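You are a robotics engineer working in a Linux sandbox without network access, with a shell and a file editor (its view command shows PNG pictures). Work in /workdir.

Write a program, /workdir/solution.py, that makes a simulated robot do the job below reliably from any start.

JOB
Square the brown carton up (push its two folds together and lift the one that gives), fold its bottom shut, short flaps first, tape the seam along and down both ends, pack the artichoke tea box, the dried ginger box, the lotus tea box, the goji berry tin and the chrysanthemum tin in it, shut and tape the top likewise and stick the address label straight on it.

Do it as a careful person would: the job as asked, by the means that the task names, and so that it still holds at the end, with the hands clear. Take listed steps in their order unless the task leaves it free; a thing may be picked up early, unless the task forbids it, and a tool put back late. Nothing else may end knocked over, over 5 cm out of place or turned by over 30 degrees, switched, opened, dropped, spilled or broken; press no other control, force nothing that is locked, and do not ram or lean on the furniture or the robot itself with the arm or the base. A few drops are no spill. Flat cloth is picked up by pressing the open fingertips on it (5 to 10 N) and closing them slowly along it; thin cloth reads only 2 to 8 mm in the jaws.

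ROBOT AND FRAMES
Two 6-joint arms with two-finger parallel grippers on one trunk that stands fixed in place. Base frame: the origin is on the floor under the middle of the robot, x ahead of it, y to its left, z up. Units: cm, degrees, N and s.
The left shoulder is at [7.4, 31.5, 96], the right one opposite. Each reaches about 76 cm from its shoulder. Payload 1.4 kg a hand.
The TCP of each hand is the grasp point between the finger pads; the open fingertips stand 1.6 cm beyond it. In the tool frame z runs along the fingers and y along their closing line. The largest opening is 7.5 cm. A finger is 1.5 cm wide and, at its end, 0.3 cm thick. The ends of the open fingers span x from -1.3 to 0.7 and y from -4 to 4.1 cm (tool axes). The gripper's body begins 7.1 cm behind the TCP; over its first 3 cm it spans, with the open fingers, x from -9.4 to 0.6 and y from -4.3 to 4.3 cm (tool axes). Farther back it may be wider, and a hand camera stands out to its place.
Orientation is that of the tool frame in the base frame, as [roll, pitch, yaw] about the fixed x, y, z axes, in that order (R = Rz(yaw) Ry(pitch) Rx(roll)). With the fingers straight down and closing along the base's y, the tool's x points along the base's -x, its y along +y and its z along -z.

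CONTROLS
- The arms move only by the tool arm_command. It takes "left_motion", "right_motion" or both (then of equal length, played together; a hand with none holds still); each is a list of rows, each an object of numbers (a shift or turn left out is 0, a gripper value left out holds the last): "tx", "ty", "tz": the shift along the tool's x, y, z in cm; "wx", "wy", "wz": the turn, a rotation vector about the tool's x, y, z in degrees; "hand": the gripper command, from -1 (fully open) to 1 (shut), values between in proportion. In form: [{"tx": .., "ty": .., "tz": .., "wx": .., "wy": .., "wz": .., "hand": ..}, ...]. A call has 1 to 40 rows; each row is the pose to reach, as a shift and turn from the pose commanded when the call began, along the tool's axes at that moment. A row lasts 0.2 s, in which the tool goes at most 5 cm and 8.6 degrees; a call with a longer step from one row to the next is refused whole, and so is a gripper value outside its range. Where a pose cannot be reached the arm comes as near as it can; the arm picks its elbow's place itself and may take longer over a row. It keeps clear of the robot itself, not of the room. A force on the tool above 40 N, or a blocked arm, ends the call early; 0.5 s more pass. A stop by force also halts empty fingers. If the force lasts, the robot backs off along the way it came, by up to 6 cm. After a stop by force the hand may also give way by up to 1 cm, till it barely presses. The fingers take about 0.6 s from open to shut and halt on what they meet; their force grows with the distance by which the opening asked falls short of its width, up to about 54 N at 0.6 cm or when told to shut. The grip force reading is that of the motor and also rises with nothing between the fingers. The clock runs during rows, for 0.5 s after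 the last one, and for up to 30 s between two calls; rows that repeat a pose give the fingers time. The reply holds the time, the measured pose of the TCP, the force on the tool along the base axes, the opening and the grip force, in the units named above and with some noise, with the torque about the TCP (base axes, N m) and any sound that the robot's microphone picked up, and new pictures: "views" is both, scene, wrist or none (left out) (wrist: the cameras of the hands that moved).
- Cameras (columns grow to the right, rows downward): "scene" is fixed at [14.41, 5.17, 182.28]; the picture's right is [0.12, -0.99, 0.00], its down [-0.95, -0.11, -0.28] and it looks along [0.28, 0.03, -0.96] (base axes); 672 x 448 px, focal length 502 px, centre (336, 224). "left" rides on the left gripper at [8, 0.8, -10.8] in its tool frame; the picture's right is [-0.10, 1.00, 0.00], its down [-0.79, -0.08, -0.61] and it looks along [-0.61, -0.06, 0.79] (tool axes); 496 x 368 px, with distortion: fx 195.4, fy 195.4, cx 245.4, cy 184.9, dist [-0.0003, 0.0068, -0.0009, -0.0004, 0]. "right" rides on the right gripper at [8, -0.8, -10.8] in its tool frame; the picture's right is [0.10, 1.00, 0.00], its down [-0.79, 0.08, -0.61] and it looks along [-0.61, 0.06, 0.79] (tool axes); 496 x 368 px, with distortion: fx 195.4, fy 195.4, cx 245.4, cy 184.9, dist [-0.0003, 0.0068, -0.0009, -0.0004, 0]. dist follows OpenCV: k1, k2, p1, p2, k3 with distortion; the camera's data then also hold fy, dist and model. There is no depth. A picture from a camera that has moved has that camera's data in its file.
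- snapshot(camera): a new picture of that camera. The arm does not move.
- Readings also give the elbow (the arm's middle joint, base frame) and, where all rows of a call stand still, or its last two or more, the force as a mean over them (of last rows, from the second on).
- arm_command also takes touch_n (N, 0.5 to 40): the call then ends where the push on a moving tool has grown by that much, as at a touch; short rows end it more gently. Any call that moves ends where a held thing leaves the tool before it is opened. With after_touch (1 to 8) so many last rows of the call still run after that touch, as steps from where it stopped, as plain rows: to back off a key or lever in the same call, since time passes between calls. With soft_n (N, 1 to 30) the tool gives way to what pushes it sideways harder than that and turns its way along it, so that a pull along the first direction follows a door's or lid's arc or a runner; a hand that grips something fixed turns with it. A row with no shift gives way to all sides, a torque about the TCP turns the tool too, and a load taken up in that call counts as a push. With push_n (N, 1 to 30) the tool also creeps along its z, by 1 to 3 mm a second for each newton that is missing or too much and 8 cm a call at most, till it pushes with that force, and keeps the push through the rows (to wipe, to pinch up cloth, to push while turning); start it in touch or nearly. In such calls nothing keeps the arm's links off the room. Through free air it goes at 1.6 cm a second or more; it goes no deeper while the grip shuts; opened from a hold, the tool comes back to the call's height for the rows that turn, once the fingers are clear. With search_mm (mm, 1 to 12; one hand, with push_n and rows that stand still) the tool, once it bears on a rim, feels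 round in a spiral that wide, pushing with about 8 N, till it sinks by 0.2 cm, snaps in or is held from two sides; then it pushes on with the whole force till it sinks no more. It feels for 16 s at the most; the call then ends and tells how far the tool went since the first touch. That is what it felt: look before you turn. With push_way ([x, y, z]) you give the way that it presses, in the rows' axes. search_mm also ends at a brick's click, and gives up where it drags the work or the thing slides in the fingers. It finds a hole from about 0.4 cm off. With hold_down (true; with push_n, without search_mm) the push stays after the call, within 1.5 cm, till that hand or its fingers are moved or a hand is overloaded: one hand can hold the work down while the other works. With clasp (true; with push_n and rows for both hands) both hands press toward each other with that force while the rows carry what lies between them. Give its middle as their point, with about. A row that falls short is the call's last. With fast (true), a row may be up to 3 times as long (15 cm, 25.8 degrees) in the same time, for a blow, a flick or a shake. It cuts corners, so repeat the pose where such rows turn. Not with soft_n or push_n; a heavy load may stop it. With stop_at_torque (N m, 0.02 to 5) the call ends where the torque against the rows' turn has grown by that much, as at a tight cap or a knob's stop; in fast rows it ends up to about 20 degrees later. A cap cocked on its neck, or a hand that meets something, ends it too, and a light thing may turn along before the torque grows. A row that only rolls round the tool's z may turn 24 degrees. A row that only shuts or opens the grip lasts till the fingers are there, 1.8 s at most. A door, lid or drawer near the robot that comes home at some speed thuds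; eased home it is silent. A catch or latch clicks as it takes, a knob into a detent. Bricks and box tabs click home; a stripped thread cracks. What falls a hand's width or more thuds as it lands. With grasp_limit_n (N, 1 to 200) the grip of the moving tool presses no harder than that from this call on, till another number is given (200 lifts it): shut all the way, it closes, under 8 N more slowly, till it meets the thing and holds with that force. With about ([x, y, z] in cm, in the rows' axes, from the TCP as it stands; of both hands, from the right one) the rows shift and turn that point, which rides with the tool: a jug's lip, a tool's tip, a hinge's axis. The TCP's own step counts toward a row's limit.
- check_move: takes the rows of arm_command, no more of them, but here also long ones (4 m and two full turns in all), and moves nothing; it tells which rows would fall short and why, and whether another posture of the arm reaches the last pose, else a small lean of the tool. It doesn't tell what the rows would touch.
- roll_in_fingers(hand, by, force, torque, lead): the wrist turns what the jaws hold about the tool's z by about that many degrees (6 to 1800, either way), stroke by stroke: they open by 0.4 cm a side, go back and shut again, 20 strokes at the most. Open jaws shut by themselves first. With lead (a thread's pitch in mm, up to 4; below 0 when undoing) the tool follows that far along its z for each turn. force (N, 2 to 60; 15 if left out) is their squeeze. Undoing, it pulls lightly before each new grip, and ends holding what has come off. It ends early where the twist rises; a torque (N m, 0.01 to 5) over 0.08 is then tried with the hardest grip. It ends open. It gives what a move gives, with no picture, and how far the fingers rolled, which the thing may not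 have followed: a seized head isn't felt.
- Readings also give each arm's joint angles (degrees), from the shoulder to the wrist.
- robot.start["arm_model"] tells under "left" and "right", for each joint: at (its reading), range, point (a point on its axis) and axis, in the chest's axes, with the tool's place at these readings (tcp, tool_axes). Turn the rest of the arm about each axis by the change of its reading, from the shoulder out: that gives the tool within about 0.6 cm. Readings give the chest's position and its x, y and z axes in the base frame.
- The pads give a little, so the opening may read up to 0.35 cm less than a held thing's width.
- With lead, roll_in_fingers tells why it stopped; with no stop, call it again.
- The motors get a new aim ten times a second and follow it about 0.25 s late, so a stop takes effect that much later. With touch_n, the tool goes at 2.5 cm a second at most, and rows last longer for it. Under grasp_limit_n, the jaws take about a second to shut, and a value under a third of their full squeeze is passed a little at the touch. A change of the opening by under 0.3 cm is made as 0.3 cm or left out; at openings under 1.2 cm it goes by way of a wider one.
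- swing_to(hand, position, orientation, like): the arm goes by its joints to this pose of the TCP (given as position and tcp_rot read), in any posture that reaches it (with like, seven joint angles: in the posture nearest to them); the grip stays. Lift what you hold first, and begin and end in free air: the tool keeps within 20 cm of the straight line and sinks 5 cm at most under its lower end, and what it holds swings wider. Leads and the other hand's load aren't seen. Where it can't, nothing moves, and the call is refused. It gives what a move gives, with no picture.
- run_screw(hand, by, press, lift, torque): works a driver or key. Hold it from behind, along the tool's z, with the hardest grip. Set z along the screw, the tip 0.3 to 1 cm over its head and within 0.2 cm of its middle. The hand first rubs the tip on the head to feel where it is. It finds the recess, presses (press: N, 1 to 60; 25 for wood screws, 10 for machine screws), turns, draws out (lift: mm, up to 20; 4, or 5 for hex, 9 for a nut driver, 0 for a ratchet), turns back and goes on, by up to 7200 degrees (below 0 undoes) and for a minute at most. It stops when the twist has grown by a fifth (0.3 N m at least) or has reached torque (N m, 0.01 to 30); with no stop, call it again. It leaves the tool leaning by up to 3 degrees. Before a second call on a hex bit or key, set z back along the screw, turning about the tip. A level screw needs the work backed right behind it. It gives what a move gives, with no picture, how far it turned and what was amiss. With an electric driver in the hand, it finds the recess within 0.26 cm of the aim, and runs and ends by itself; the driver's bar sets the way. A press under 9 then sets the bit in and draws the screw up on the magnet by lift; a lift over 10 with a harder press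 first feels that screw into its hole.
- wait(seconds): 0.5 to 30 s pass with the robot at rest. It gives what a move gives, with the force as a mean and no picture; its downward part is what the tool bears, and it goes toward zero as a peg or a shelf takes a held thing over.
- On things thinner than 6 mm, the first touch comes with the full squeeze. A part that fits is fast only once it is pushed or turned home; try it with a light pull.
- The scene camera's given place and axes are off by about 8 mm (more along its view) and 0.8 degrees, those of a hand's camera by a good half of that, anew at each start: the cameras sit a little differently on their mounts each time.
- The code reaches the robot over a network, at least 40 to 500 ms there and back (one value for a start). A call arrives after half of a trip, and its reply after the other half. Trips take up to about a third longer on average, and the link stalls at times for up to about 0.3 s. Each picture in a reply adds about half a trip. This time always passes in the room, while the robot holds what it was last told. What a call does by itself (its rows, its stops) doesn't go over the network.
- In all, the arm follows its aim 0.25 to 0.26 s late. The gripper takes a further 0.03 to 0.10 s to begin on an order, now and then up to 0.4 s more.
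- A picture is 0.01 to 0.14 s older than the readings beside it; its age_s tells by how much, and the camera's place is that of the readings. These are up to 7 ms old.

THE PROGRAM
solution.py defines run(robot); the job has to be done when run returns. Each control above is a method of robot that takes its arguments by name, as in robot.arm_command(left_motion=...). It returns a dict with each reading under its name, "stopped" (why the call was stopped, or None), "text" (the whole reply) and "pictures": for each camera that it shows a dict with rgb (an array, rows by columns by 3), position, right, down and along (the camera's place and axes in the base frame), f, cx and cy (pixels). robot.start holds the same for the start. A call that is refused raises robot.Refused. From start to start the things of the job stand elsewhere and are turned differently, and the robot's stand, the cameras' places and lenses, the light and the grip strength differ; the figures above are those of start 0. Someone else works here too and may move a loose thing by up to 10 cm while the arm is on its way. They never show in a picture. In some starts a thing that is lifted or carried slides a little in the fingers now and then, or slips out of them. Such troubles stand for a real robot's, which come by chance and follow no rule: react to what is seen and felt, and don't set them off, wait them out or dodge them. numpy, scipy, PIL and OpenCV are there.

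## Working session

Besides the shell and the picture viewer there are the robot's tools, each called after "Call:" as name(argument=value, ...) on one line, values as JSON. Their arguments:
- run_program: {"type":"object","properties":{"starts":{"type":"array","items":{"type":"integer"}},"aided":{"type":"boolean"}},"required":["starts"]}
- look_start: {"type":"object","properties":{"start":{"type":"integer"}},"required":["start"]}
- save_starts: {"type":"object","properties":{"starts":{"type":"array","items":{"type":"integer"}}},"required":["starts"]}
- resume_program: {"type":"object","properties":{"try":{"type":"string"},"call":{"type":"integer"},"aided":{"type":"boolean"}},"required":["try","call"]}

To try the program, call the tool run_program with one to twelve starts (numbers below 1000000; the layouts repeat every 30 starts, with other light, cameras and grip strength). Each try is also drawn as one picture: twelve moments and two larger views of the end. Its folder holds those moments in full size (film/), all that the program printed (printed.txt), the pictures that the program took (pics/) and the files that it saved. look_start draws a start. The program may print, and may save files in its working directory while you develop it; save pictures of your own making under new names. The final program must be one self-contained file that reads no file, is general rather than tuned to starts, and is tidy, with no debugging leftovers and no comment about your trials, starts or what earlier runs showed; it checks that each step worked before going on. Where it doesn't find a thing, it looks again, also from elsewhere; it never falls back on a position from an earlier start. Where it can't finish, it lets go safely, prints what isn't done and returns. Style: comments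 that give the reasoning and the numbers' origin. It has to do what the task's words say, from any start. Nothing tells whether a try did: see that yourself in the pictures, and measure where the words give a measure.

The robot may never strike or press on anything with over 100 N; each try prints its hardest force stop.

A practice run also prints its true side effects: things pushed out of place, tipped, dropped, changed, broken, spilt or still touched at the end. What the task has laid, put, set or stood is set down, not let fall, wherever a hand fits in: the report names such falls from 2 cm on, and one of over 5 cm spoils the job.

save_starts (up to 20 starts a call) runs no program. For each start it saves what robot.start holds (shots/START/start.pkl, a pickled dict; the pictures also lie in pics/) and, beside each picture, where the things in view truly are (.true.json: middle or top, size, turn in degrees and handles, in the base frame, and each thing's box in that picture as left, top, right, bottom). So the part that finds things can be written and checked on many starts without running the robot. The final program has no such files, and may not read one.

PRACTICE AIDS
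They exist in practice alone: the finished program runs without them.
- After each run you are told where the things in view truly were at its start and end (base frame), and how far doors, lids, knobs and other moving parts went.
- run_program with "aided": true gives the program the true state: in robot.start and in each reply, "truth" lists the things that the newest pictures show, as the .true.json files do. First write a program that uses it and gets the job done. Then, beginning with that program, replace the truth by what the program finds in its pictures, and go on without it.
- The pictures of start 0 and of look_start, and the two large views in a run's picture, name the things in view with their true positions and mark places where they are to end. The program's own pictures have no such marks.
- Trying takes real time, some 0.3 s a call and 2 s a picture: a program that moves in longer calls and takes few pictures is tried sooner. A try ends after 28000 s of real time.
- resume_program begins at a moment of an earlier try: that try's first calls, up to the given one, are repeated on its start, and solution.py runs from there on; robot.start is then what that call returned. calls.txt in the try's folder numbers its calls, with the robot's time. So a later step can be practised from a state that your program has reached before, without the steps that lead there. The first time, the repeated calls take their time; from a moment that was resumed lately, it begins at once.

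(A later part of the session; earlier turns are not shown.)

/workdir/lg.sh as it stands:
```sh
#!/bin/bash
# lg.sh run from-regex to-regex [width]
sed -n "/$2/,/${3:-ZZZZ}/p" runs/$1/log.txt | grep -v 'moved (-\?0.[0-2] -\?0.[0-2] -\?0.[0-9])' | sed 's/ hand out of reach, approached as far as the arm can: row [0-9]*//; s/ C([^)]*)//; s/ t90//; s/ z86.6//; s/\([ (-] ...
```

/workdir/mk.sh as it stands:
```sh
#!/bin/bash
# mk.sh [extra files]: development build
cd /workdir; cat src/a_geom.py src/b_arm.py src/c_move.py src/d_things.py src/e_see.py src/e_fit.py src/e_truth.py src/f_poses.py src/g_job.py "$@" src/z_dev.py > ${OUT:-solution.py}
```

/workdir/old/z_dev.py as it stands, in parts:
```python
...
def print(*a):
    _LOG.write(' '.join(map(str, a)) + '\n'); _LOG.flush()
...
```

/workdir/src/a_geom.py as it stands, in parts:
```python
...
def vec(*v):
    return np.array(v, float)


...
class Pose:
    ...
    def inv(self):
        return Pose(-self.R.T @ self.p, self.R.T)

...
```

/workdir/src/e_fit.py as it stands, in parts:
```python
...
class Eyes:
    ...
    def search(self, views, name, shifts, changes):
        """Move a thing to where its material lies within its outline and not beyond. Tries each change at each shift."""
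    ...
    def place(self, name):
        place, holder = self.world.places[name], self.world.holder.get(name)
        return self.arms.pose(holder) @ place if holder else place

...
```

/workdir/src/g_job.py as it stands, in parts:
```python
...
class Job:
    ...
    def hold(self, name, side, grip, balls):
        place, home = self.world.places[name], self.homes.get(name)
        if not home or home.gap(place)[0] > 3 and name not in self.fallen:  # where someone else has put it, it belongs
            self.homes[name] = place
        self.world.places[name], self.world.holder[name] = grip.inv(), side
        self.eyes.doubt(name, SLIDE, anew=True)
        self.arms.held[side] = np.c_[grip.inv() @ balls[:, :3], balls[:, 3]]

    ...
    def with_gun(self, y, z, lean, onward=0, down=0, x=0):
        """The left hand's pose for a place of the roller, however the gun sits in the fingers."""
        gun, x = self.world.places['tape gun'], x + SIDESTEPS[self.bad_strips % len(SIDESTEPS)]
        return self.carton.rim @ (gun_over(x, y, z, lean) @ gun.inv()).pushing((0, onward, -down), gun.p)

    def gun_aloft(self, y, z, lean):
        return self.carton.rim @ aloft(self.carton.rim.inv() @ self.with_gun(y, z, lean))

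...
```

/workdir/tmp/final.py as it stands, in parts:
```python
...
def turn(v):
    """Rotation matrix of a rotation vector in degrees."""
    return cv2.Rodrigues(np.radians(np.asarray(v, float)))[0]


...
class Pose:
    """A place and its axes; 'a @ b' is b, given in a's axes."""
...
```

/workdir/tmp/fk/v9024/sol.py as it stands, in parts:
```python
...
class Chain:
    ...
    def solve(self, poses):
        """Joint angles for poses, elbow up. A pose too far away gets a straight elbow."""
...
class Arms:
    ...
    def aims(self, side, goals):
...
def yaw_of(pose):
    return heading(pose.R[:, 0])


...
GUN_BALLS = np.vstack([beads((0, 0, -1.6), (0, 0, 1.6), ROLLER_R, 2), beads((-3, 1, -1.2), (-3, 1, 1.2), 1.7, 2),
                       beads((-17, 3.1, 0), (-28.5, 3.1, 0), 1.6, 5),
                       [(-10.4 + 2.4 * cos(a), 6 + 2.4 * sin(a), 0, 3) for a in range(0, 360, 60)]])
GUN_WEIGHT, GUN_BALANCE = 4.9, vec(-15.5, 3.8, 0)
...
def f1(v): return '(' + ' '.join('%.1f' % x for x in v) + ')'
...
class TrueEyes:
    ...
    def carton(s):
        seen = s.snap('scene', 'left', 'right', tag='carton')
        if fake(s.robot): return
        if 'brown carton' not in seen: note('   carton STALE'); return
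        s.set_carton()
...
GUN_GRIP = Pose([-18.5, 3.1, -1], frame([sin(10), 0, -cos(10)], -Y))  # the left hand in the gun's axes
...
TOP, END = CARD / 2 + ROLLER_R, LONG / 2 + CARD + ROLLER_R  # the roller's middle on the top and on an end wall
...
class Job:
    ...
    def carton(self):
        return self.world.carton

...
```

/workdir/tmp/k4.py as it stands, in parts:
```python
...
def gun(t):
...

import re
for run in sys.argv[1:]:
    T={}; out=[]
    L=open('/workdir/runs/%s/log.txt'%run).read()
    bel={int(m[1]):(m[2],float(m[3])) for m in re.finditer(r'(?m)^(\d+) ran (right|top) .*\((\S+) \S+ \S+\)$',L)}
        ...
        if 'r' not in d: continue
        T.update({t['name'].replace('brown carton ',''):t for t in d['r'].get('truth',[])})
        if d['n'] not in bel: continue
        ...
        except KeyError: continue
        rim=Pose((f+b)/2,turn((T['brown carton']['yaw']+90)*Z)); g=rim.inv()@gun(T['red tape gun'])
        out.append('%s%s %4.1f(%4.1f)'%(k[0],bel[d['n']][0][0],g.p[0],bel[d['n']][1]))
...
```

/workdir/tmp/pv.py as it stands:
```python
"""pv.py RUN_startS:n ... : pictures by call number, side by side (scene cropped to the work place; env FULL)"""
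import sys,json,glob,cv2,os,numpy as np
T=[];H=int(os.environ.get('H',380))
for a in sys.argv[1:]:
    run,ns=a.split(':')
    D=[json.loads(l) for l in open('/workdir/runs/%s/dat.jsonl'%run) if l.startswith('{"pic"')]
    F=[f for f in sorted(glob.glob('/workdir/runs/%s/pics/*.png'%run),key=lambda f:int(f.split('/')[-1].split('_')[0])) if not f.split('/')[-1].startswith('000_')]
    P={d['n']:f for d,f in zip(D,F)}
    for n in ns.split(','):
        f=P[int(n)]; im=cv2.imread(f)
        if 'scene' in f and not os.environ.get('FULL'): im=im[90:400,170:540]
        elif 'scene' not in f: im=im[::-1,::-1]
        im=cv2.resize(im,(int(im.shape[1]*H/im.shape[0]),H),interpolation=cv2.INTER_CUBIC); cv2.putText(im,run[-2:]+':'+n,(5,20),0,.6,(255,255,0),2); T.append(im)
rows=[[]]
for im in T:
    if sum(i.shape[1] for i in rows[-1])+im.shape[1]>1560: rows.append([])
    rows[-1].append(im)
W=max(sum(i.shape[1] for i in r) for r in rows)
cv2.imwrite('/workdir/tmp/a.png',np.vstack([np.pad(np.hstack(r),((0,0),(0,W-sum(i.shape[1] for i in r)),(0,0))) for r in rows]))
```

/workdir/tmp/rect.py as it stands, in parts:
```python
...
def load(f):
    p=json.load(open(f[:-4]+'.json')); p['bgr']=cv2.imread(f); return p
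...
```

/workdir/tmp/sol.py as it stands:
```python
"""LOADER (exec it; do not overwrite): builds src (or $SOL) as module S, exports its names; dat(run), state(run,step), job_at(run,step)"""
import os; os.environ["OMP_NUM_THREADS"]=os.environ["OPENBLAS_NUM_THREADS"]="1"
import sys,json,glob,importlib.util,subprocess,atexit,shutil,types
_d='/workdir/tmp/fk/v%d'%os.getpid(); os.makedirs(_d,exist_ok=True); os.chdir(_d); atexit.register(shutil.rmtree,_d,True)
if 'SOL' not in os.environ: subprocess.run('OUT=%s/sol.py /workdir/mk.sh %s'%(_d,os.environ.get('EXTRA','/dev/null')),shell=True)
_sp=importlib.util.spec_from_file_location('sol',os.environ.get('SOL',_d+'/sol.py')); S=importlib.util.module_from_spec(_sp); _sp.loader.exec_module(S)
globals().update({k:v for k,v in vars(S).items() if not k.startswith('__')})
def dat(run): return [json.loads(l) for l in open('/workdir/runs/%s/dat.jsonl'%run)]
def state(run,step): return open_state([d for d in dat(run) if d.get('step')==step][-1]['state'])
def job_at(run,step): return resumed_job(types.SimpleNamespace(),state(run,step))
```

```bash
cd /workdir && ./lg.sh 055_start134 "== 4" "== 5" | cut -c1-200 | head -40; echo; ./lg.sh 055_start148 "== 3" "== 5" | cut -c1-200 | head -60
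```

```text
== 4 taping the bottom: call 156, clock 219, cpu 40.7
grasp gun [0 0 0] ease 4.4, 5.9
159  see tape g q0.96/184  (34.7 19.2 76.9 -91.7) D(-.3 .7 .0 1.7)
160 round |l(.0 .2 .4) w4.96 |r(.2 .2 .4) w3.18 D(-.5 1.1 1.6)  tape gun
162  see tape g q0.82/168 0/3 (34.7 19.2 76.9 -91.7) D(-.3 .7 .0 1.7)
169  see carton q0.84/187  (46.7 -.6 -42.3) sh88 f[90,90,90,90] D(-.7 1.1 2.3) 
169  see tape g q0.74/90  slid(.2 -.1 .3 0 .2 .3)
   >> 170  heard: rip
   >> 171  heard: rip, rip, snap
175  see carton q0.81/201 0/4 (46.6 -.6 -41.7) sh88 f[90,90,90,90] D(-.5 1.0 1.7) 
179  see carton q0.83/167  (46.6 -.6 -42.5) sh88 f[90,90,90,90] D(-.5 1.0 2.5) 
179  see tape g q0.69/74  slid(.2 -.1 .4 -.3 -.3 .4)
   >> 181  heard: rip, rip, rip
182 ran right |l(-.1 -.2 .3) |r(.2 .1 0) D(-.6 1.0 2.5)  (.2 -10.0 1.7)
   >> 184  heard: rip, rip, rip, rip
184 ran top |l(.1 .1 .2) |r(.1 .1 .0) D(-.6 1.0 2.5)  (.3 8.6 1.4)
   >> 186  heard: rip, rip, snap
   >> 187  left (row 3: the arm can't take that pose from this posture; short by 1.1 cm and 4.0 degrees)
187 ran left |l(.0 .0 .0) |r(.2 .1 .1) D(-.6 1.0 2.5)  (-14.5 11.6 6.5)
   >> 188  left (row 1: the arm can't take that pose from this posture; short by 1.8 cm and .0 degrees)
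TROUBLE the roller has left its way
198  see tape g q0.96/186  (34.7 19.6 76.9 -90.6) D(-.3 .7 .0 1.6)
203  see carton q0.75/266  (46.3 -1.3 -40.6) sh88 f[90,90,90,90] D(-.5 1.0 .6) 
207  see carton q0.79/330 0/4 (46.3 -1.3 -40.7) sh88 f[90,90,90,90] D(-.5 1.0 .7) 
  tail right 889889998892101
211  see carton q0.77/331 0/4 (46.3 -1.3 -41.0) sh88 f[90,90,90,90] D(-.5 1.0 1.0) 
  tail left 655554555553000
tape 7777767777777777777777 545555 899888
== 5 laying it on its side: call 212, clock 329, cpu 59.8

== 3 folding the bottom shut: call 54, clock 101, cpu 16.7
58  see carton q0.66/268  (42.9 -.2 -39.4) sh89 f[-1,3,-4,2] D(-1.0 1.0 3.4) 
60 pinched |l(-.1 -.1 -.1) w0.24 D(-1.1 .8 3.4) 
62 rolled right |l(-.1 0 0) w0.24 D(-1.5 1.2 5.6) rbf=38
69  see carton q0.74/380  (43.6 .1 -37.6) sh86 f[-1,4,-4,15] D(-1.1 1.2 2.6) rbf=16
71 pinched |l(-.1 -.2 .2) w0.24 D(-1.1 1.0 2.6) rbf=16 bw=94
73 rolled left |l(.1 0 .2) w0.24 D(-.9 1.1 3.6) lbf=40 rbf=16 bw=95
80  see carton q0.71/327  (43.9 -.4 -39.7) sh86 f[-1,21,-4,15] D(-1.2 1.2 2.7) lbf=17 rbf=16 bw=95
84  see carton q0.70/265  (44.0 -.4 -40.2) sh85 f[-1,20,-3,14] D(-1.2 1.1 3.2) lbf=17 rbf=16 bw=95
86 pinched |l(-.1 -.1 .2) w0.27 D(-1.2 1.1 3.2) lbf=17 rbf=15 bw=95
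93  see carton q0.70/263  (43.6 .1 -41.5) sh86 f[-1,21,-4,13] D(-1.2 1.1 3.5) lbf=17 rbf=14 bw=94
97  see carton q0.69/332  (43.5 .1 -40.7) sh86 f[0,22,-5,13] D(-1.1 1.2 2.7) lbf=17 rbf=14 bw=94
99 pinched |l(-.2 0 .2) w0.24 D(-1.1 1.1 2.7) lbf=22 rbf=14
106  see carton q0.71/325  (44.4 -.5 -44.4) sh91 f[0,24,-4,13] D(-1.4 1.1 2.4) lbf=17 rbf=14
110  see carton q0.70/370  (44.4 -.6 -45.3) sh91 f[0,18,-3,14] D(-1.4 1.2 3.3) lbf=17 rbf=14
112 short45 |l(-.1 .6 -.1) |r(0 -.4 -.4) D(-1.5 1.3 4.3) lbf=43 rbf=47 (4.4 4.0)
113 short85 |l(.0 .5 -.3) |r(-.1 -.5 0) D(-1.5 1.3 4.3) rbf=88 (4.1 4.0)
114 short126 |l(.1 .5 .3) |r(-.2 -.4 -.2) D(-1.5 1.3 4.3) lbf=124 rbf=131 (4.0 3.5)
119  see carton q0.77/304 1/3 (44.4 -.7 -45.5) sh91 f[1,65,-4,68] D(-1.5 1.3 3.5) lbf=65 rbf=68
122 pinched |l(.1 0 2.1) |r(.2 .0 .2) w0.27 D(-1.4 2.0 4.5) lbf=85 rbf=76
123 rolled near |l(0 -.1 1.4) |r(-.1 .1 .3) w0.24 D(-1.3 2.0 3.5) rbf=84 fbf=38
125 rolled near |l(0 -.1 -.1) |r(.6 .3 .3) w0.24 D(-.6 2.3 2.5) lbf=88 rbf=87 fbf=58
127 unrolled |l(0 -.1 -.1) |r(.3 .1 .2) w3.21 D(-.4 2.0 4.5) rbf=87 fbf=62 bbf=-6
128 near90 |l(0 -.1 -.1) |r(-.3 .1 .3) w3.18 D(-.5 2.0 4.5) bbf=-6 6.5
134  see carton q0.80/334 1/4 (45.4 -1.0 -45.0) sh91 f[90,90,-5,90] D(-1.5 1.5 4.0) bbf=-6
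136 pinched |l(-.3 -.7 .3) |r(-.1 -.1 .2) w0.27 D(-1.3 1.5 4.0) bbf=-5
137 rolled far |l(-.3 -.7 .3) |r(-.3 .1 .1) w0.27 D(-1.5 1.7 4.0) bbf=60
139 unrolled |l(-.3 -.7 .3) |r(-.4 .1 .1) w3.21 D(-1.9 1.7 4.0) bbf=66
140 far90 |l(-.3 -.7 .3) |r(.4 .0 .4) w3.18 D(-1.8 1.7 4.0) bbf=88 6.5
144  see carton q0.82/277 1/4 (45.1 -.5 -43.4) sh91 f[90,90,90,90] D(-1.2 1.7 2.4) 
== 4 taping the bottom: call 145, clock 243, cpu 38.1
grasp gun [0 0 0] ease 4.6, 6.1
148  see tape g q0.95/201  (35.2 13.6 76.9 -93.3) D(-.8 1.3 .0 3.3)
149 round |l(.0 .1 .3) w4.98 |r(.4 .3 .5) w3.18 D(-1.2 1.7 2.7)  tape gun
151  see tape g q0.92/159  (35.1 13.6 76.9 -93.6) D(-.7 1.3 .0 3.6)
   >> 152 stopped in row 2 (left hand): the force on the tool passed its limit at 40 N (the readings are from after the stop); the commanded pose is now the measured one
159  see carton q0.56/204 1/6 (45.3 -.4 -43.2) sh91 f[90,90,90,90] D(-1.2 1.4 2.2) lbf=88 rbf=88 fbf=62 bbf=65
159  see tape g q0.72/109  slid(.1 0 .2 -.1 -.2 .2)
165  see carton q0.76/220 3/4 (44.4 .7 -42.2) sh91 f[54,90,62,90] D(-1.3 1.2 3.2) lbf=88 rbf=88 fbf=53 bbf=64
TROUBLE the tape does not hold the flaps
174  see tape g q0.95/201  (34.9 13.8 76.9 -93.5) D(-.7 1.2 .0 3.5)
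180  see carton q0.71/280 1/3 (43.9 .6 -44.3) sh91 f[52,90,52,90] D(-1.4 1.2 3.3) lbf=87 rbf=87 fbf=52 bbf=52
184  see carton q0.79/272  (43.9 .6 -44.9) sh90 f[52,90,52,90] D(-1.3 1.2 3.9) lbf=87 rbf=87 fbf=52 bbf=52
185 near90 |l(-.4 -.3 .1) |r(-.4 0 .3) w3.21 D(-.6 1.4 3.9) bbf=51 6.5
191  see carton q0.83/283 1/4 (44.4 .2 -44.3) sh90 f[90,90,49,90] D(-1.3 1.2 3.3) bbf=50
192 far90 |l(.1 -.3 .3) |r(0 0 .2) w3.21 D(-1.6 1.3 3.3)  6.5
196  see carton q0.90/284 2/4 (44.2 .2 -44.8) sh90 f[90,90,88,90] D(-1.3 1.4 3.8) 
grasp gun [0 0 0] ease 4.6, 6.2
199  see tape g q0.94/200  (34.9 13.7 76.9 -93.6) D(-.7 1.3 .0 3.6)
200 round |l(.1 .2 .4) w4.98 |r(.3 .1 .5) w3.21 D(-1.3 1.4 3.6)  tape gun
202  see tape g q0.90/161  (34.9 13.8 76.9 -93.9) D(-.7 1.2 .0 3.9)
209  see carton q0.84/222  (44.0 .2 -42.5) sh90 f[90,90,90,90] D(-1.2 1.5 1.5) 
209  see tape g q0.73/116  slid(.1 0 .2 -.1 -.3 .0)
   >> 210  heard: rip
   >> 211  heard: rip, rip, snap
215  see carton q0.84/191 0/4 (44.2 .2 -44.0) sh90 f[90,90,90,90] D(-1.4 1.4 3.0) 
219  see carton q0.79/184  (44.1 .4 -42.8) sh90 f[90,90,90,90] D(-1.2 1.3 1.8) 
219  see tape g q0.74/99  slid(0 0 .3 -.3 -.6 .2)
   >> 221  heard: rip, rip, rip
222 ran right |l(-.2 0 -.2) w2.19 |r(-.1 .0 .1) D(-1.2 1.3 1.8)  (.6 -9.7 1.2)
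```

```bash
cd /workdir && cat > tmp/k5.py <<'E'
exec(open('/workdir/tmp/k4.py').read().split('import re')[0])
import re
# true roller and flaps at the tack's first touch and end
for run in sys.argv[1:]:
    T={}; out=[]
    L=open('/workdir/runs/%s/log.txt'%run).read()
    firsts=[]
    for blk in re.split(r'(?m)^== ',L):
        if 'taping' in blk.split('\n')[0]:
            m=re.search(r'(?m)^(\d+)  see tape g.*slid',blk)
            if m: firsts.append(int(m[1]))
    for d in dat(run):
        if 'r' not in d: continue
        T.update({t['name'].replace('brown carton ',''):t for t in d['r'].get('truth',[])})
        for n0 in firsts:
            if d['n'] in (n0+1,n0+2,n0+6):
                k='top' if T['brown carton']['centre'][2]<82 else 'bottom'
                f,b=(T[n+' %s flap'%k] for n in ('front','back'))
                rim=Pose((vec(*f['centre'])+vec(*b['centre']))/2,turn((T['brown carton']['yaw']+90)*Z)); g=rim.inv()@gun(T['red tape gun'])
                s=''.join(w.strip()[0] for e in d['extra'] if 'heard' in e for w in e.split('heard:')[1].split(',')) or '-'
                out.append(('(%.1f %.1f %.1f) '%tuple(g.p) if d['n']==n0+1 else '')+'%s %.0f/%.0f'%(s,f['now'],b['now'])+(' |' if d['n']==n0+6 else ''))
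    print(run[9:].rjust(3),' '.join(out))
E
python3 tmp/k5.py $(cd runs; ls -d 055* 039*)
```

```text
100 (-0.4 2.3 1.4) r 90/90 rrs 90/90 - 90/90 | (-0.7 2.1 1.4) - 90/90 rrs 90/90 - 90/90 |
102 (-0.7 2.1 1.4) r 90/90 rrs 90/90 - 90/90 | (-0.5 2.1 1.4) r 90/90 rrs 90/90 - 90/90 |
104 (-0.8 2.1 1.4) r 90/90 rrs 90/90 - 90/90 | (-0.8 2.1 1.4) - 90/90 rrs 90/90 - 90/90 |
105 (-0.2 2.1 1.4) r 90/90 rrs 90/90 - 90/90 | (-0.4 2.1 1.4) r 90/90 rrs 90/90 - 90/90 |
108 (-0.8 2.1 1.4) r 90/90 rrs 90/90 - 90/90 | (-0.7 2.0 1.4) r 90/90 rs 90/90 - 90/90 |
109 (-0.6 2.5 1.4) r 90/90 rrs 90/90 - 90/90 | (-1.0 2.2 1.4) r 90/90 rs 90/90 - 90/90 |
110 (1.4 1.9 1.6) r 90/90 rrs 90/90 - 90/90 | (-0.9 2.1 1.4) r 90/90 rrs 90/90 - 90/90 |
 91 (-0.1 2.6 1.5) r 90/90 rrs 90/90 - 90/90 | (-0.3 2.6 1.4) r 90/90 rrs 90/90 - 90/90 |
 92 (-0.3 2.6 1.4) r 90/90 rrs 90/90 - 90/90 | (-0.5 2.2 1.4) r 90/90 rrs 90/90 - 90/90 |
 93 
 97 (-0.7 2.4 1.4) r 90/90 rrs 90/90 - 90/90 | (-0.5 2.4 1.4) r 90/90 rrs 90/90 - 90/90 |
 98 (-0.8 2.2 1.4) r 90/90 rrs 90/90 - 90/90 | (-0.8 2.0 1.4) - 90/90 rrs 90/90 - 90/90 |
123 (-0.7 1.9 1.4) - 90/90 rrs 90/90 - 90/90 | (-0.8 1.5 1.5) - 90/90 rs 90/90 - 78/78 |
133 (-0.3 2.3 1.4) r 90/90 rrs 90/90 - 90/90 | (-0.5 2.4 1.4) - 90/90 rrs 90/90 - 90/90 |
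134 (-0.4 2.2 1.4) r 90/90 rrs 90/90 - 90/90 | (-0.5 2.3 1.4) r 90/90 rrs 90/90 - 90/90 |
137 (0.2 2.1 1.5) r 90/90 rrs 90/90 - 90/90 | (0.5 2.3 1.4) r 90/90 rrs 90/90 - 90/90 |
141 (-0.5 2.3 1.4) r 90/90 rrs 90/90 - 90/90 | (-0.3 2.5 1.4) r 90/90 rrs 90/90 - 90/90 |
142 (-0.8 2.5 1.4) r 90/90 rrs 90/90 - 90/90 | (-0.8 2.5 1.4) r 90/90 rrs 90/90 - 90/90 |
143 (-0.4 2.2 1.4) r 90/90 rs 90/90 - 90/90 | (-1.0 2.2 1.4) - 90/90 rrs 90/90 - 90/90 |
144 (-0.6 2.1 1.4) r 90/90 rrs 90/90 - 90/90 | (-0.6 2.6 1.4) - 90/90 rrs 90/90 - 90/90 |
146 (-0.2 2.1 1.4) - 90/90 rrs 90/90 - 90/90 | (-0.2 2.2 1.4) r 90/90 rrs 90/90 - 90/90 |
147 (-0.9 2.0 1.4) - 90/90 rrs 90/90 - 90/90 | (-1.0 2.1 1.4) r 90/90 rs 90/90 - 90/90 |
148 (1.9 2.3 2.3) - 61/73 - 53/69 - 53/64 | (-1.0 2.1 1.5) - 90/90 rs 90/90 - 90/90 |
389 (-0.7 2.0 1.4) r 90/90 rrs 90/90 - 90/90 | (-0.7 2.2 1.4) r 90/90 rrs 90/90 - 90/90 |
```

```bash
cd /workdir && ./lg.sh 055_start143 "== 14" | cut -c1-200 | head -24; ./lg.sh 055_start143 "== 11" "== 12" | cut -c1-200 | head -30; grep -B3 -A4 "passed its limit" runs/055_start133/log.txt | cut -c1-200; sed -n '/def way_to_label/,$p' src/g_job.py
```

```text
== 14 sticking the label on: call 491, clock 922, cpu 155.3
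grasp label 1 ease 4.7
495  see addres q0.89/42  (51.7 -32.1 81.5 3.9) D(-.4 .8 .0 1.1)
496 round |r(.0 -.1 .2) w3.50 D(-.9 -.3 .2) (26.4 -23.2 7.5) y35 t0 
498  see addres q0.90/49  (51.7 -32.1 81.5 3.7) D(-.4 .8 .0 1.3)
499 label |r(.2 -.1 .8) D(-.9 -.3 .0) (26.5 -23.2 8.4) y36 t3 
500 peeled |r(.1 .0 0) D(-.9 -.3 .0) (22.3 -25.9 14.0) y37 t38 
feeder [0.9 .9 .8 .7 .7 .7 .7 .8 .7]
506  see carton q0.57/179 1/6 (40.0 2.0 -29.1) sh88 f[90,90,90,90] D(-.7 -.2 -.9) 
506 over |l(-.5 -.5 .3) |r(.5 .2 -.7) D(-.7 -.2 -.9) (2.6 .4 17.8) y-88 t40 
507 down |l(-.5 -.5 .2) |r(0 .2 .3) D(-.8 -.2 -.9) (1.7 .3 11.5) y-87 t5 
508 held |l(-.2 .1 .2) |r(0 .1 .3) D(-.8 -.2 -.9) (1.6 .3 11.5) y-87 t4 
511 free |l(0 .1 -.4) |r(-.2 .0 -.3) w1.23 D(-.8 -.3 -.9) (1.7 .1 10.6) y-87 t0 
== 15 smoothing the label: call 512, clock 965, cpu 162.4
516 smoothed |l(-.3 .0 -.6) D(-.8 -.2 -.9) (1.7 .1 10.5) y-87 t0 
521  see carton q0.56/159 0/6 (40.3 1.9 -31.1) sh88 f[90,90,90,90] D(-1.1 -.3 1.1) 
524  see addres q0.00/0 0/3 NO q0.83   (42.9 .3 84.4 58.9) D(-1.4 1.0 .1 5.1)
label off .0 crooked .0 False
TROUBLE the label does not lie straight on the carton
530  see carton q0.58/151 1/6 (40.2 1.9 -30.8) sh88 f[90,90,90,90] D(-1.1 -.3 .8) 
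534 smoothed |l(-.3 .0 -.7) D(-1.1 -.3 .8) (1.4 .1 10.5) y-85 t0 
539  see carton q0.59/156 0/6 (40.2 1.9 -30.8) sh88 f[90,90,90,90] D(-1.1 -.3 .8) 
542  see addres q0.00/0 0/3 NO q0.80   (42.9 .4 84.4 59.2) D(-1.4 .9 .1 4.8)
label off .0 crooked .0 False
== 11 packing: call 337, clock 610, cpu 105.2
grasp artichoke tea box [-20  -5] ease 1.9
341  see artich q0.67/43 0/3 (61.4 29.5 76.8 87.8) D(-1.4 .8 .0 2.2)
342 round |l(.6 .4 1.4) w7.17 D(-1.7 -.1 -.9) (-.2 29.3 2.8) y29 t0 ftf=-8
344  see artich q0.00/0 2/3 NO q0.29   (61.4 29.5 76.8 87.8) D(-6.9 -2.2 .0 .2)
TROUBLE the artichoke tea box is not between the fingers
353  see carton q0.62/200 0/6 (38.7 2.3 -32.5) sh91 f[0,1,-10,-3] D(-.9 .1 .5) ftf=-8
grasp artichoke tea box [-20  -5] ease 2.0
357  see artich q0.90/50 2/3 (54.5 27.0 76.2 97.8) D(-1.6 .2 .6 3.2)
361  see artich q0.82/25 1/3 (54.3 26.5 76.4 97.8) D(-1.4 .7 .4 3.2)
grasp artichoke tea box [180   0] ease 2.4
364  see artich q0.92/49  (54.2 26.3 76.5 100.0) D(-1.3 .9 .3 1.0)
365 round |l(.2 .2 .4) w7.20 D(-.9 .1 .6) (-1.5 28.6 2.8) y44 t0 ftf=-8
367  see artich q0.85/52 0/3 (54.2 26.2 76.5 100.3) D(-1.3 1.0 .3 .7)
370 grip |l(.1 .1 .1) w4.48 D(-.9 .1 .6) (-1.5 28.6 2.8) y43 t0 ftf=-8
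375  see carton q0.63/237  (38.8 2.2 -32.8) sh92 f[0,2,-9,-3] D(-1.0 .2 .8) ftf=-8
376 in |l(.0 0 .2) w4.48 D(-1.0 .2 .8) (-4.7 6.2 8.3) y-0 t7 ftf=-8
377 set |l(.0 -.1 .4) w4.48 D(-1.2 .3 -.2) (-4.6 6.1 3.2) y-0 t7 ftf=-8
381  see artich q0.80/22 1/3 (39.1 9.3 76.7 56.0) D(-1.0 .7 .0 .0)
381 out |l(.1 .1 -.3) w5.38 D(-1.6 .3 .9) (-4.7 6.2 2.7) y-1 t0 ftf=-8
== 12 folding the top shut: call 382, clock 699, cpu 124.2
46  see carton q0.73/385  (33.5 -3.7 -0.1) sh2 f[2,-1,0,0] D(0.1 0.1 1.1) t0 bw=178
pitch 26 0.9
50  see carton q0.67/360  (33.5 -3.5 0.3) sh2 f[6,-1,3,0] D(0.1 -0.1 0.7) t0 bw=178
   >> 51 stopped in row 10 (right hand): the force on the tool passed its limit at 40 N (the readings are from after the stop); the commanded pose is now the measured one
51 landed |l(0.0 0.0 0.0) |r(0.0 0.0 0.0) w1.41 D(0.1 -0.1 0.7) t0 bw=178 (0.0 11.3 0.4) (0.0 -26.8 0.7)
53 touch |l(-0.1 -0.2 0.1) |r(-0.3 0.1 0.0) w1.36 D(0.1 0.0 0.7) t0 bw=178 (-0.1 11.1 0.5) (-0.3 -26.7 0.7)
54 th10 |l(-0.0 -0.1 0.0) |r(-0.3 -0.0 -0.3) w1.31 D(-0.1 0.0 -0.3) t3 bw=178 span 0.25
55 th11 |l(-0.1 -0.3 0.1) |r(-0.5 0.3 -0.0) w1.26 D(-0.2 0.1 -0.3) t0 bw=170 span 0.75
    def way_to_label(self):
        blocks = self.world.room(without=['address label', 'label feeder']) + list(self.carton.plates().values())
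        poses = [self.world.places['address label'] @ (grip + shift) for grip in LABEL_GRIPS for shift in (0 * X, -4 * X, 8 * Z - 4 * X)]
        eases = self.arms.ease('right', poses, blocks, hand_balls(3)).reshape(-1, 3).min(1)
        note('grasp label', int(np.argmax(np.minimum(eases, 1.5))), 'ease %.1f' % eases.max())  #D
        return [LABEL_GRIPS[int(np.argmax(np.minimum(eases, 1.5)))] - back * X for back in (4.5, 2, 0)]

    def take_label(self):
        arms, name = self.arms, 'address label'
        arms.travel(left=REST['left'])
        grip = self.label_grip = self.reach_for(name, 'right', 3.5, self.way_to_label)
        label = self.world.places[name]
        arms.grip('right', 0)
        show(self, 'label', name)  #D
        arms.try_move(right=[label @ (grip + shift) for shift in ((-0.5, 0, 1.5), (-2, 0, 5), (-4, 0, 9))], speed=5)
        self.hold(name, 'right', tilted(grip, 102), np.vstack([beads((-4, y, 0), (4.5, y, 0), 2, 3) for y in (-2, 2)]))  # it droops by 12 degrees
        self.eyes.doubt(name, (0.5, 0.5, 0.5, 8, 0, 3))
        show(self, 'peeled', name)  #D
        self.eyes.take('scene', 'right')
        bare = self.eyes.shows('dark', label @ np.array([(x, y, 0) for x in (1, 3, 5) for y in (-2.5, 0, 2.5)]), Z)
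        note('feeder', bare.round(1))  #D
        if (bare > 0.5).sum() < 3 <= (bare < 0.5).sum():
            self.release(name, label)
            raise Trouble('the label is still on the feeder')

    def stick_label(self):
        """The label clings to the lower finger, so the left hand holds it down while that one draws out."""
        arms, name = self.arms, 'address label'
        if name not in self.world.holder:
            self.take_label()
        grip = self.label_grip
        self.approach(dict(left=0), left=self.carton.rim @ smoothing(9, 0, 7), right=self.carton.rim @ labelling(grip, 10))
        rim = self.carton.rim
        show(self, 'over', name)  #D
        arms.try_move(right=[rim @ labelling(grip, up) for up in (4, 2, 1, 0)], speed=5)
        film(self, 'scene', 'left'); show(self, 'down', name)  #D
        arms.try_move(left=[rim @ smoothing(3, 0, 3), rim @ smoothing(3, 0), rim @ smoothing(3, 0, 0, 6)], speed=6, rest=2)
        show(self, 'held', name)  #D
        arms.try_move(right=rim @ labelling(grip, 0.5), opening=dict(right=1.2), rest=2)
        arms.try_move(right=[rim @ Pose(shift) @ labelling(grip, 0.5) for shift in ((0, -3, 0.2), (0, -6, 1.5), (0, -8, 6))], speed=4)
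        self.release(name, rim @ LABEL_PLACE)
        arms.try_move(left=[rim @ smoothing(3, 0), rim @ smoothing(3, 0, 4)], speed=8)
        film(self, 'scene', 'left', 'right'); show(self, 'free', name)  #D

    def smooth_label(self):
        """By dabs: a rubbing fingertip would drag the carton along."""
        arms, name = self.arms, 'address label'
        rim = self.carton.rim
        arms.travel(SHUT, left=rim @ smoothing(3, 0, 5), right=REST['right'])
        arms.move(left=[rim @ smoothing(*dab, up, force) for dab in DABS for up, force in ((1.2, 0), (0, 6), (0, 6), (1.2, 0))], speed=8)
        show(self, 'smoothed', name)  #D
        arms.move(left=rim @ smoothing(0, 0, 8))
        self.approach(**REST)
        self.world.places[name] = self.carton.rim @ LABEL_PLACE
        found = self.eyes.look_at(name, *CAMERAS, within=5)
        show_look(self, name)  #D
        off, crooked = (self.carton.rim @ LABEL_PLACE).gap(self.world.places[name])
        note('label off %.1f crooked %.1f' % (off, crooked), found)  #D
        if not found or off > 3 or crooked > 8:
            raise Trouble('the label does not lie straight on the carton')
```

```bash
cd /workdir && sed -n 49,52p runs/055_start133/calls.txt | cut -c1-300; sed -n 150,154p runs/055_start148/calls.txt | cut -c1-300; python3 - <<'E'
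exec(open('/workdir/tmp/sol.py').read())
for run,ns in (('055_start133',(46,47,51,52)),('055_start148',(149,152,153))):
    for d in dat(run):
        if d.get('n') in ns and 'r' in d:
            r=d['r']; print(d['n'],d['control'],{k:r[k] for k in r if any(w in k for w in ('position','wrist_force','width','grip_force')) and 'chest' not in k})
E
FULL=1 H=450 python3 tmp/pv.py 055_start143:522,523,524
```

```text
49 57.5 s snapshot
50 57.8 s snapshot
51 62.0 s arm_command
52 63.4 s arm_command
150 252.8 s snapshot
151 253.2 s snapshot
152 255.5 s arm_command
153 256.9 s arm_command
154 258.9 s arm_command
46 snapshot {}
47 arm_command {'left_position': [33.02, 16.62, 81.54], 'left_wrist_force': [4.4, -0.6, -0.7], 'left_width': 0.0, 'left_grip_force': 44.0, 'right_position': [32.9, -24.57, 81.45], 'right_wrist_force': [4.2, 0.7, -1.1], 'right_width': 1.41, 'right_grip_force': 0.0}
51 arm_command {'left_position': [33.17, 16.51, 76.07], 'left_wrist_force': [1.1, -0.5, -0.1], 'left_width': 0.0, 'left_grip_force': 44.1, 'right_position': [33.18, -24.48, 75.86], 'right_wrist_force': [-0.5, 0.0, 1.8], 'right_width': 1.41, 'right_grip_force': 0.2}
52 arm_command {'left_position': [32.98, 15.46, 76.14], 'left_wrist_force': [3.3, 1.7, 0.2], 'left_width': 0.0, 'left_grip_force': 44.8, 'right_position': [32.8, -23.41, 75.87], 'right_wrist_force': [-0.8, -4.7, 4.0], 'right_width': 1.38, 'right_grip_force': 0.1}
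149 arm_command {'left_position': [37.96, 33.01, 76.35], 'left_wrist_force': [0.2, -0.3, 2.2], 'left_width': 4.98, 'left_grip_force': 0.2, 'right_position': [39.22, -4.82, 95.14], 'right_wrist_force': [-0.5, -0.3, 10.7], 'right_width': 3.18, 'right_grip_force': 0.0}
152 arm_command {'left_position': [38.12, 32.97, 76.42], 'left_wrist_force': [-4.8, -2.1, 1.6], 'left_width': 2.19, 'left_grip_force': 58.2, 'right_position': [40.66, -3.98, 97.79], 'right_wrist_force': [1.5, -0.2, 1.7], 'right_width': 3.18, 'right_grip_force': 0.0}
153 arm_command {'left_position': [38.18, 32.95, 76.42], 'left_wrist_force': [-1.0, -0.2, 1.4], 'left_width': 2.19, 'left_grip_force': 58.0, 'right_position': [40.65, -3.99, 97.76], 'right_wrist_force': [0.5, 0.6, 1.6], 'right_width': 3.18, 'right_grip_force': 0.0}
```

View /workdir/tmp/a.png

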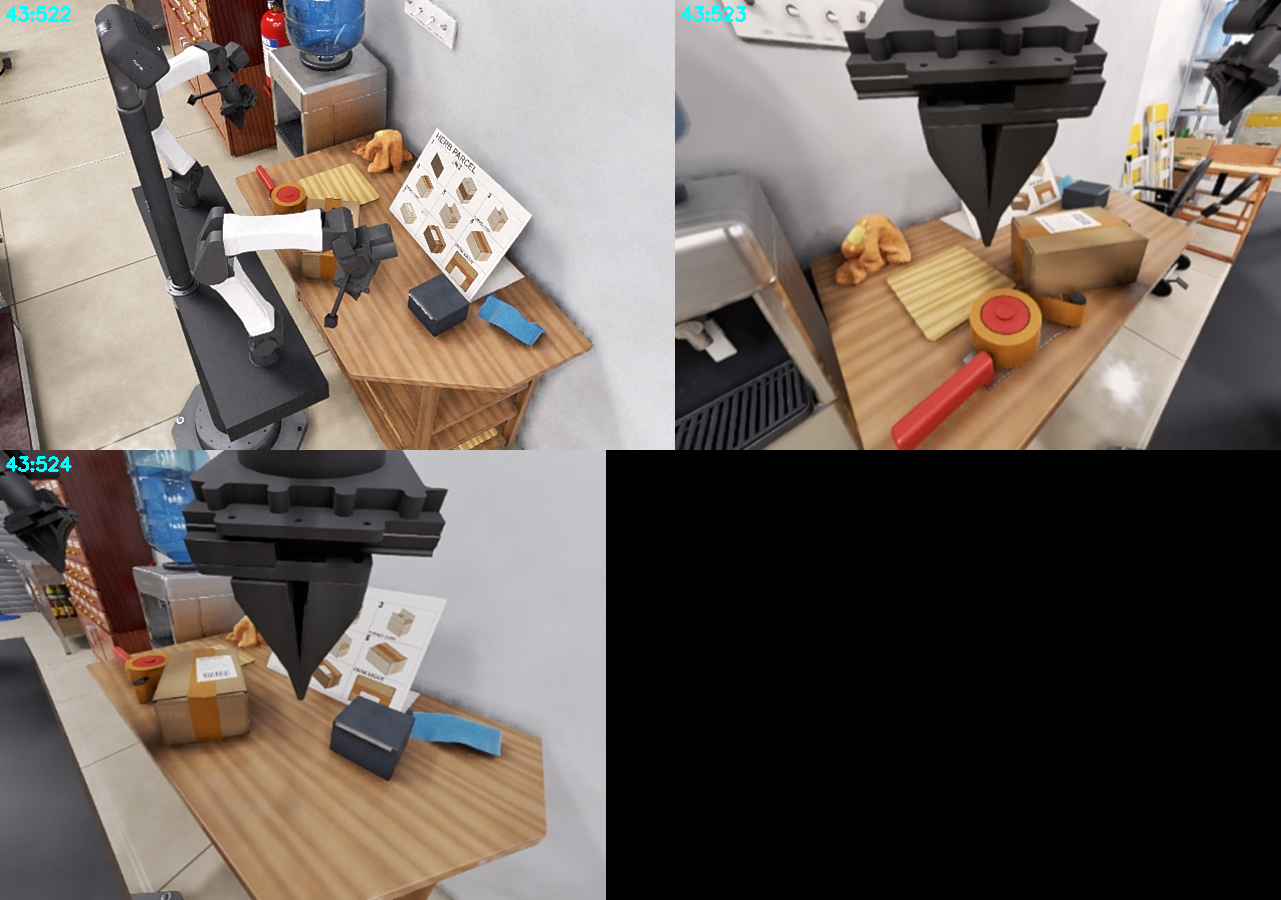

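```bash
cd /workdir && python3 - <<'E'
exec(open('/workdir/tmp/sol.py').read())
for d in dat('055_start134'):
    if d.get('n') in (184,186,187,188) and 'r' in d:
        r=d['r']; print(d['n'],r['left_joint angles'],r['left_position'],r['left_tcp_rot'],d['extra'])
E
cat tmp/sol.py | head -30; sed -n '/def push_folds/,/def overbend/p' src/g_job.py; grep -c "out of reach" runs/055*/log.txt | tr '\n' ' '; grep -h -A1 "out of reach" runs/055*/log.txt | cut -c1-230 | sed 's/hand out of reach, approached as far as the arm can//' | head -24
```

```text
184 [-0.9, 30.6, 0.0, 87.0, -18.5, 40.2, 43.6] [61.23, 16.18, 107.04] [-97.6, 39.2, -144.2] ['heard: rip, rip, rip, rip']
186 [-2.1, 38.0, 0.0, 44.0, 40.5, 42.9, 14.0] [60.91, 19.11, 112.94] [-121.9, 46.4, -164.1] ['heard: rip, rip, snap']
187 [5.1, 43.1, 0.0, 18.4, 76.2, 57.7, -0.1] [54.9, 16.71, 113.41] [-147.8, 42.4, 174.8] ["left hand out of reach, approached as far as the arm can: row 3 (row 3: the arm can't take that pose from this posture; short by 1.1 cm and 4.0 degrees)"]
188 [5.2, 43.2, 0.0, 19.0, 76.1, 57.8, -0.1] [54.92, 16.64, 113.03] [-147.9, 41.7, 174.7] ["left hand out of reach, approached as far as the arm can: row 1 (row 1: the arm can't take that pose from this posture; short by 1.8 cm and 0.0 degrees)"]
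"""LOADER (exec it; do not overwrite): builds src (or $SOL) as module S, exports its names; dat(run), state(run,step), job_at(run,step)"""
import os; os.environ["OMP_NUM_THREADS"]=os.environ["OPENBLAS_NUM_THREADS"]="1"
import sys,json,glob,importlib.util,subprocess,atexit,shutil,types
_d='/workdir/tmp/fk/v%d'%os.getpid(); os.makedirs(_d,exist_ok=True); os.chdir(_d); atexit.register(shutil.rmtree,_d,True)
if 'SOL' not in os.environ: subprocess.run('OUT=%s/sol.py /workdir/mk.sh %s'%(_d,os.environ.get('EXTRA','/dev/null')),shell=True)
_sp=importlib.util.spec_from_file_location('sol',os.environ.get('SOL',_d+'/sol.py')); S=importlib.util.module_from_spec(_sp); _sp.loader.exec_module(S)
globals().update({k:v for k,v in vars(S).items() if not k.startswith('__')})
def dat(run): return [json.loads(l) for l in open('/workdir/runs/%s/dat.jsonl'%run)]
def state(run,step): return open_state([d for d in dat(run) if d.get('step')==step][-1]['state'])
def job_at(run,step): return resumed_job(types.SimpleNamespace(),state(run,step))
    def push_folds(self, force):
        """Push the folds together and lift the right one; then bend the walls past square, as they spring back."""
        arms, floor, start = self.arms, self.carton.floor, self.carton.shear if self.carton.shear > 8 else FLAT
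        pitch = max((12, 19, 26), key=lambda pitch: min(self.ease_to_push([floor], pitch)[0], 2))
        note('pitch', pitch, '%.1f' % self.ease_to_push([floor], pitch)[0])  #D

        def both(left, right, shear, push, down=0):
            return dict(left=floor @ at_left_fold(left, push, 2), right=floor @ at_right_fold(right, shear, push, down, pitch))

        def beside(left, right, *ups):
            return dict(left=[floor @ at_left_fold(left + Y + up * Z) for up in ups],
                        right=[floor @ at_right_fold(right - Y + up * Z, start, pitch=pitch) for up in ups])

        def tips_at():
            return [floor.inv() @ arms.tip(side) for side in SIDES]

        def back_off():
            arms.move(**beside(left, right, 0.5, 7), speed=10)
            self.see(others=self.maybe)

        left, right = LEFT_FOLD, RIGHT_FOLD
        self.approach(dict(left=0, right=SPACER), **{s: poses[0] for s, poses in beside(left, right, 6).items()})
        floor = self.carton.floor
        self.maybe = [Carton(floor @ Pose(-WIDE / 2 * cos(shear) * Y), shear=shear) for shear in (FLAT, 15, 30, 50, 70, 90)]
        if start == FLAT:  # the folds are 3 mm thin, so the fingertips take their height from the table
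            arms.try_move(**beside(left, right, 2, -0.9), speed=4)
            left, right = (vec(*fold[:2], tip[2]) for fold, tip in zip((left, right), tips_at()))
            show(self, 'landed', f1(left), f1(right))  #D
            if left[2] > LEFT_FOLD[2] + 0.7 or right[2] > RIGHT_FOLD[2] + 0.8 + 0.7 * sin(pitch):
                return back_off()
            arms.try_move(**both(left, right, FLAT, 3, 2), speed=5)
            arms.try_move(**both(left, right, FLAT, 6), speed=5)
            left, right = tips_at()
            show(self, 'touch', f1(left), f1(right))  #D
            for shear, push in ((10, 10), (11, force), (20, 0.7 * force), (35, 8)):
                arms.try_move(**both(left, right, shear, push, push * sin(shear) / 2.5), speed=6, rest=2 if shear < 20 else 0)
                nearer = norm(left - right) - norm(np.subtract(*tips_at()))
                show(self, 'th%d' % shear, 'span %.2f' % nearer)  #D
                if nearer > 3:  # a finger has slipped over its fold
                    break
            if not 0.9 < nearer < 3:  # the folds come 1.7 cm nearer if it has opened this far
                arms.try_move(**both(left, right, FLAT, 2), speed=8)
                return back_off()
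        else:
            arms.try_move(**beside(left, right, 2, 0), speed=4)
            arms.try_move(**both(left, right, start, 3), speed=4)
        rising = [both(left, right, *stage) for stage in ((35, 8, 1.8), (55, 5.6, 3.6), (75, 4.8, 4.2), (90, 4.5, 4.6)) if stage[0] >= min(start, 90)]
        arms.try_move(**{s: [poses[s] for poses in rising] for s in SIDES}, speed=8)
        self.overbend(floor, left, right)

    def overbend(self, floor, left, right):
runs/055_start123/log.txt:0 runs/055_start133/log.txt:0 runs/055_start134/log.txt:2 runs/055_start137/log.txt:0 runs/055_start141/log.txt:0 runs/055_start142/log.txt:0 runs/055_start143/log.txt:0 runs/055_start144/log.txt:0 runs/055_start146/log.txt:0 runs/055_start147/log.txt:0 runs/055_start148/log.txt:0 runs/055_start389/log.txt:0    >> 187  left : row 3 (row 3: the arm can't take that pose from this posture; short by 1.1 cm and 4.0 degrees)
187 ran left |l(0.0 0.0 0.0) w2.18 |r(0.2 0.1 0.1) D(-0.6 1.0 2.5) t90  (-14.5 11.6 6.5)
   >> 188  left : row 1 (row 1: the arm can't take that pose from this posture; short by 1.8 cm and 0.0 degrees)
TROUBLE the roller has left its way
```

```bash
cd /workdir && python3 - <<'E'
exec(open('/workdir/tmp/sol.py').read())
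for run,step in (('055_start134',4),('055_start148',4),('055_start133',4),('055_start144',4),('055_start134',13)):
    j=job_at(run,step); j.hold('tape gun','left',GUN_GRIP,GUN_BALLS); j.arms.load['left']=GUN_WEIGHT*Z,GUN_GRIP.inv()@GUN_BALANCE
    c=j.arms.chain['left']; print(run,step,f1([*j.carton.place.p[:2],yaw_of(j.carton.place)]),'straight %.0f'%c.straight)
    P={'tackhi':j.with_gun(9.4,TOP+13,20),'tackal':j.gun_aloft(9.4,TOP+4,20),'left8':j.with_gun(END+3,7,45),'al25':j.gun_aloft(END-2,TOP+4,25),'al45':j.gun_aloft(END-2,TOP+4,45),'al y6':j.gun_aloft(6,TOP+4,30),'al y4':j.gun_aloft(4,TOP+4,25),'first':j.gun_aloft(-3,TOP+4,12),'t':j.gun_aloft(2,TOP+4,15),'lift':j.gun_aloft(0,TOP+6,20)}
    print('   ',' '.join('%s %.0f'%(k,c.solve(j.arms.aims('left',[p]))[0][2]) for k,p in P.items()))
E
```

```text
055_start134 4 (46.5 -0.4 -41.7) straight 14
    tackhi 53 tackal 37 left8 55 al25 25 al45 14 al y6 45 al y4 51 first 60 t 56 lift 48
055_start148 4 (45.1 -0.5 -43.4) straight 14
    tackhi 56 tackal 42 left8 57 al25 32 al45 14 al y6 48 al y4 54 first 64 t 59 lift 52
055_start133 4 (42.9 1.7 -32.5) straight 14
    tackhi 76 tackal 70 left8 89 al25 68 al45 69 al y6 74 al y4 75 first 73 t 74 lift 68
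055_start144 4 (44.2 0.7 -36.6) straight 14
    tackhi 68 tackal 60 left8 77 al25 56 al45 55 al y6 65 al y4 67 first 68 t 68 lift 61
055_start134 13 (43.5 3.2 -34.4) straight 14
    tackhi 96 tackal 89 left8 96 al25 86 al45 83 al y6 92 al y4 94 first 96 t 96 lift 92
```

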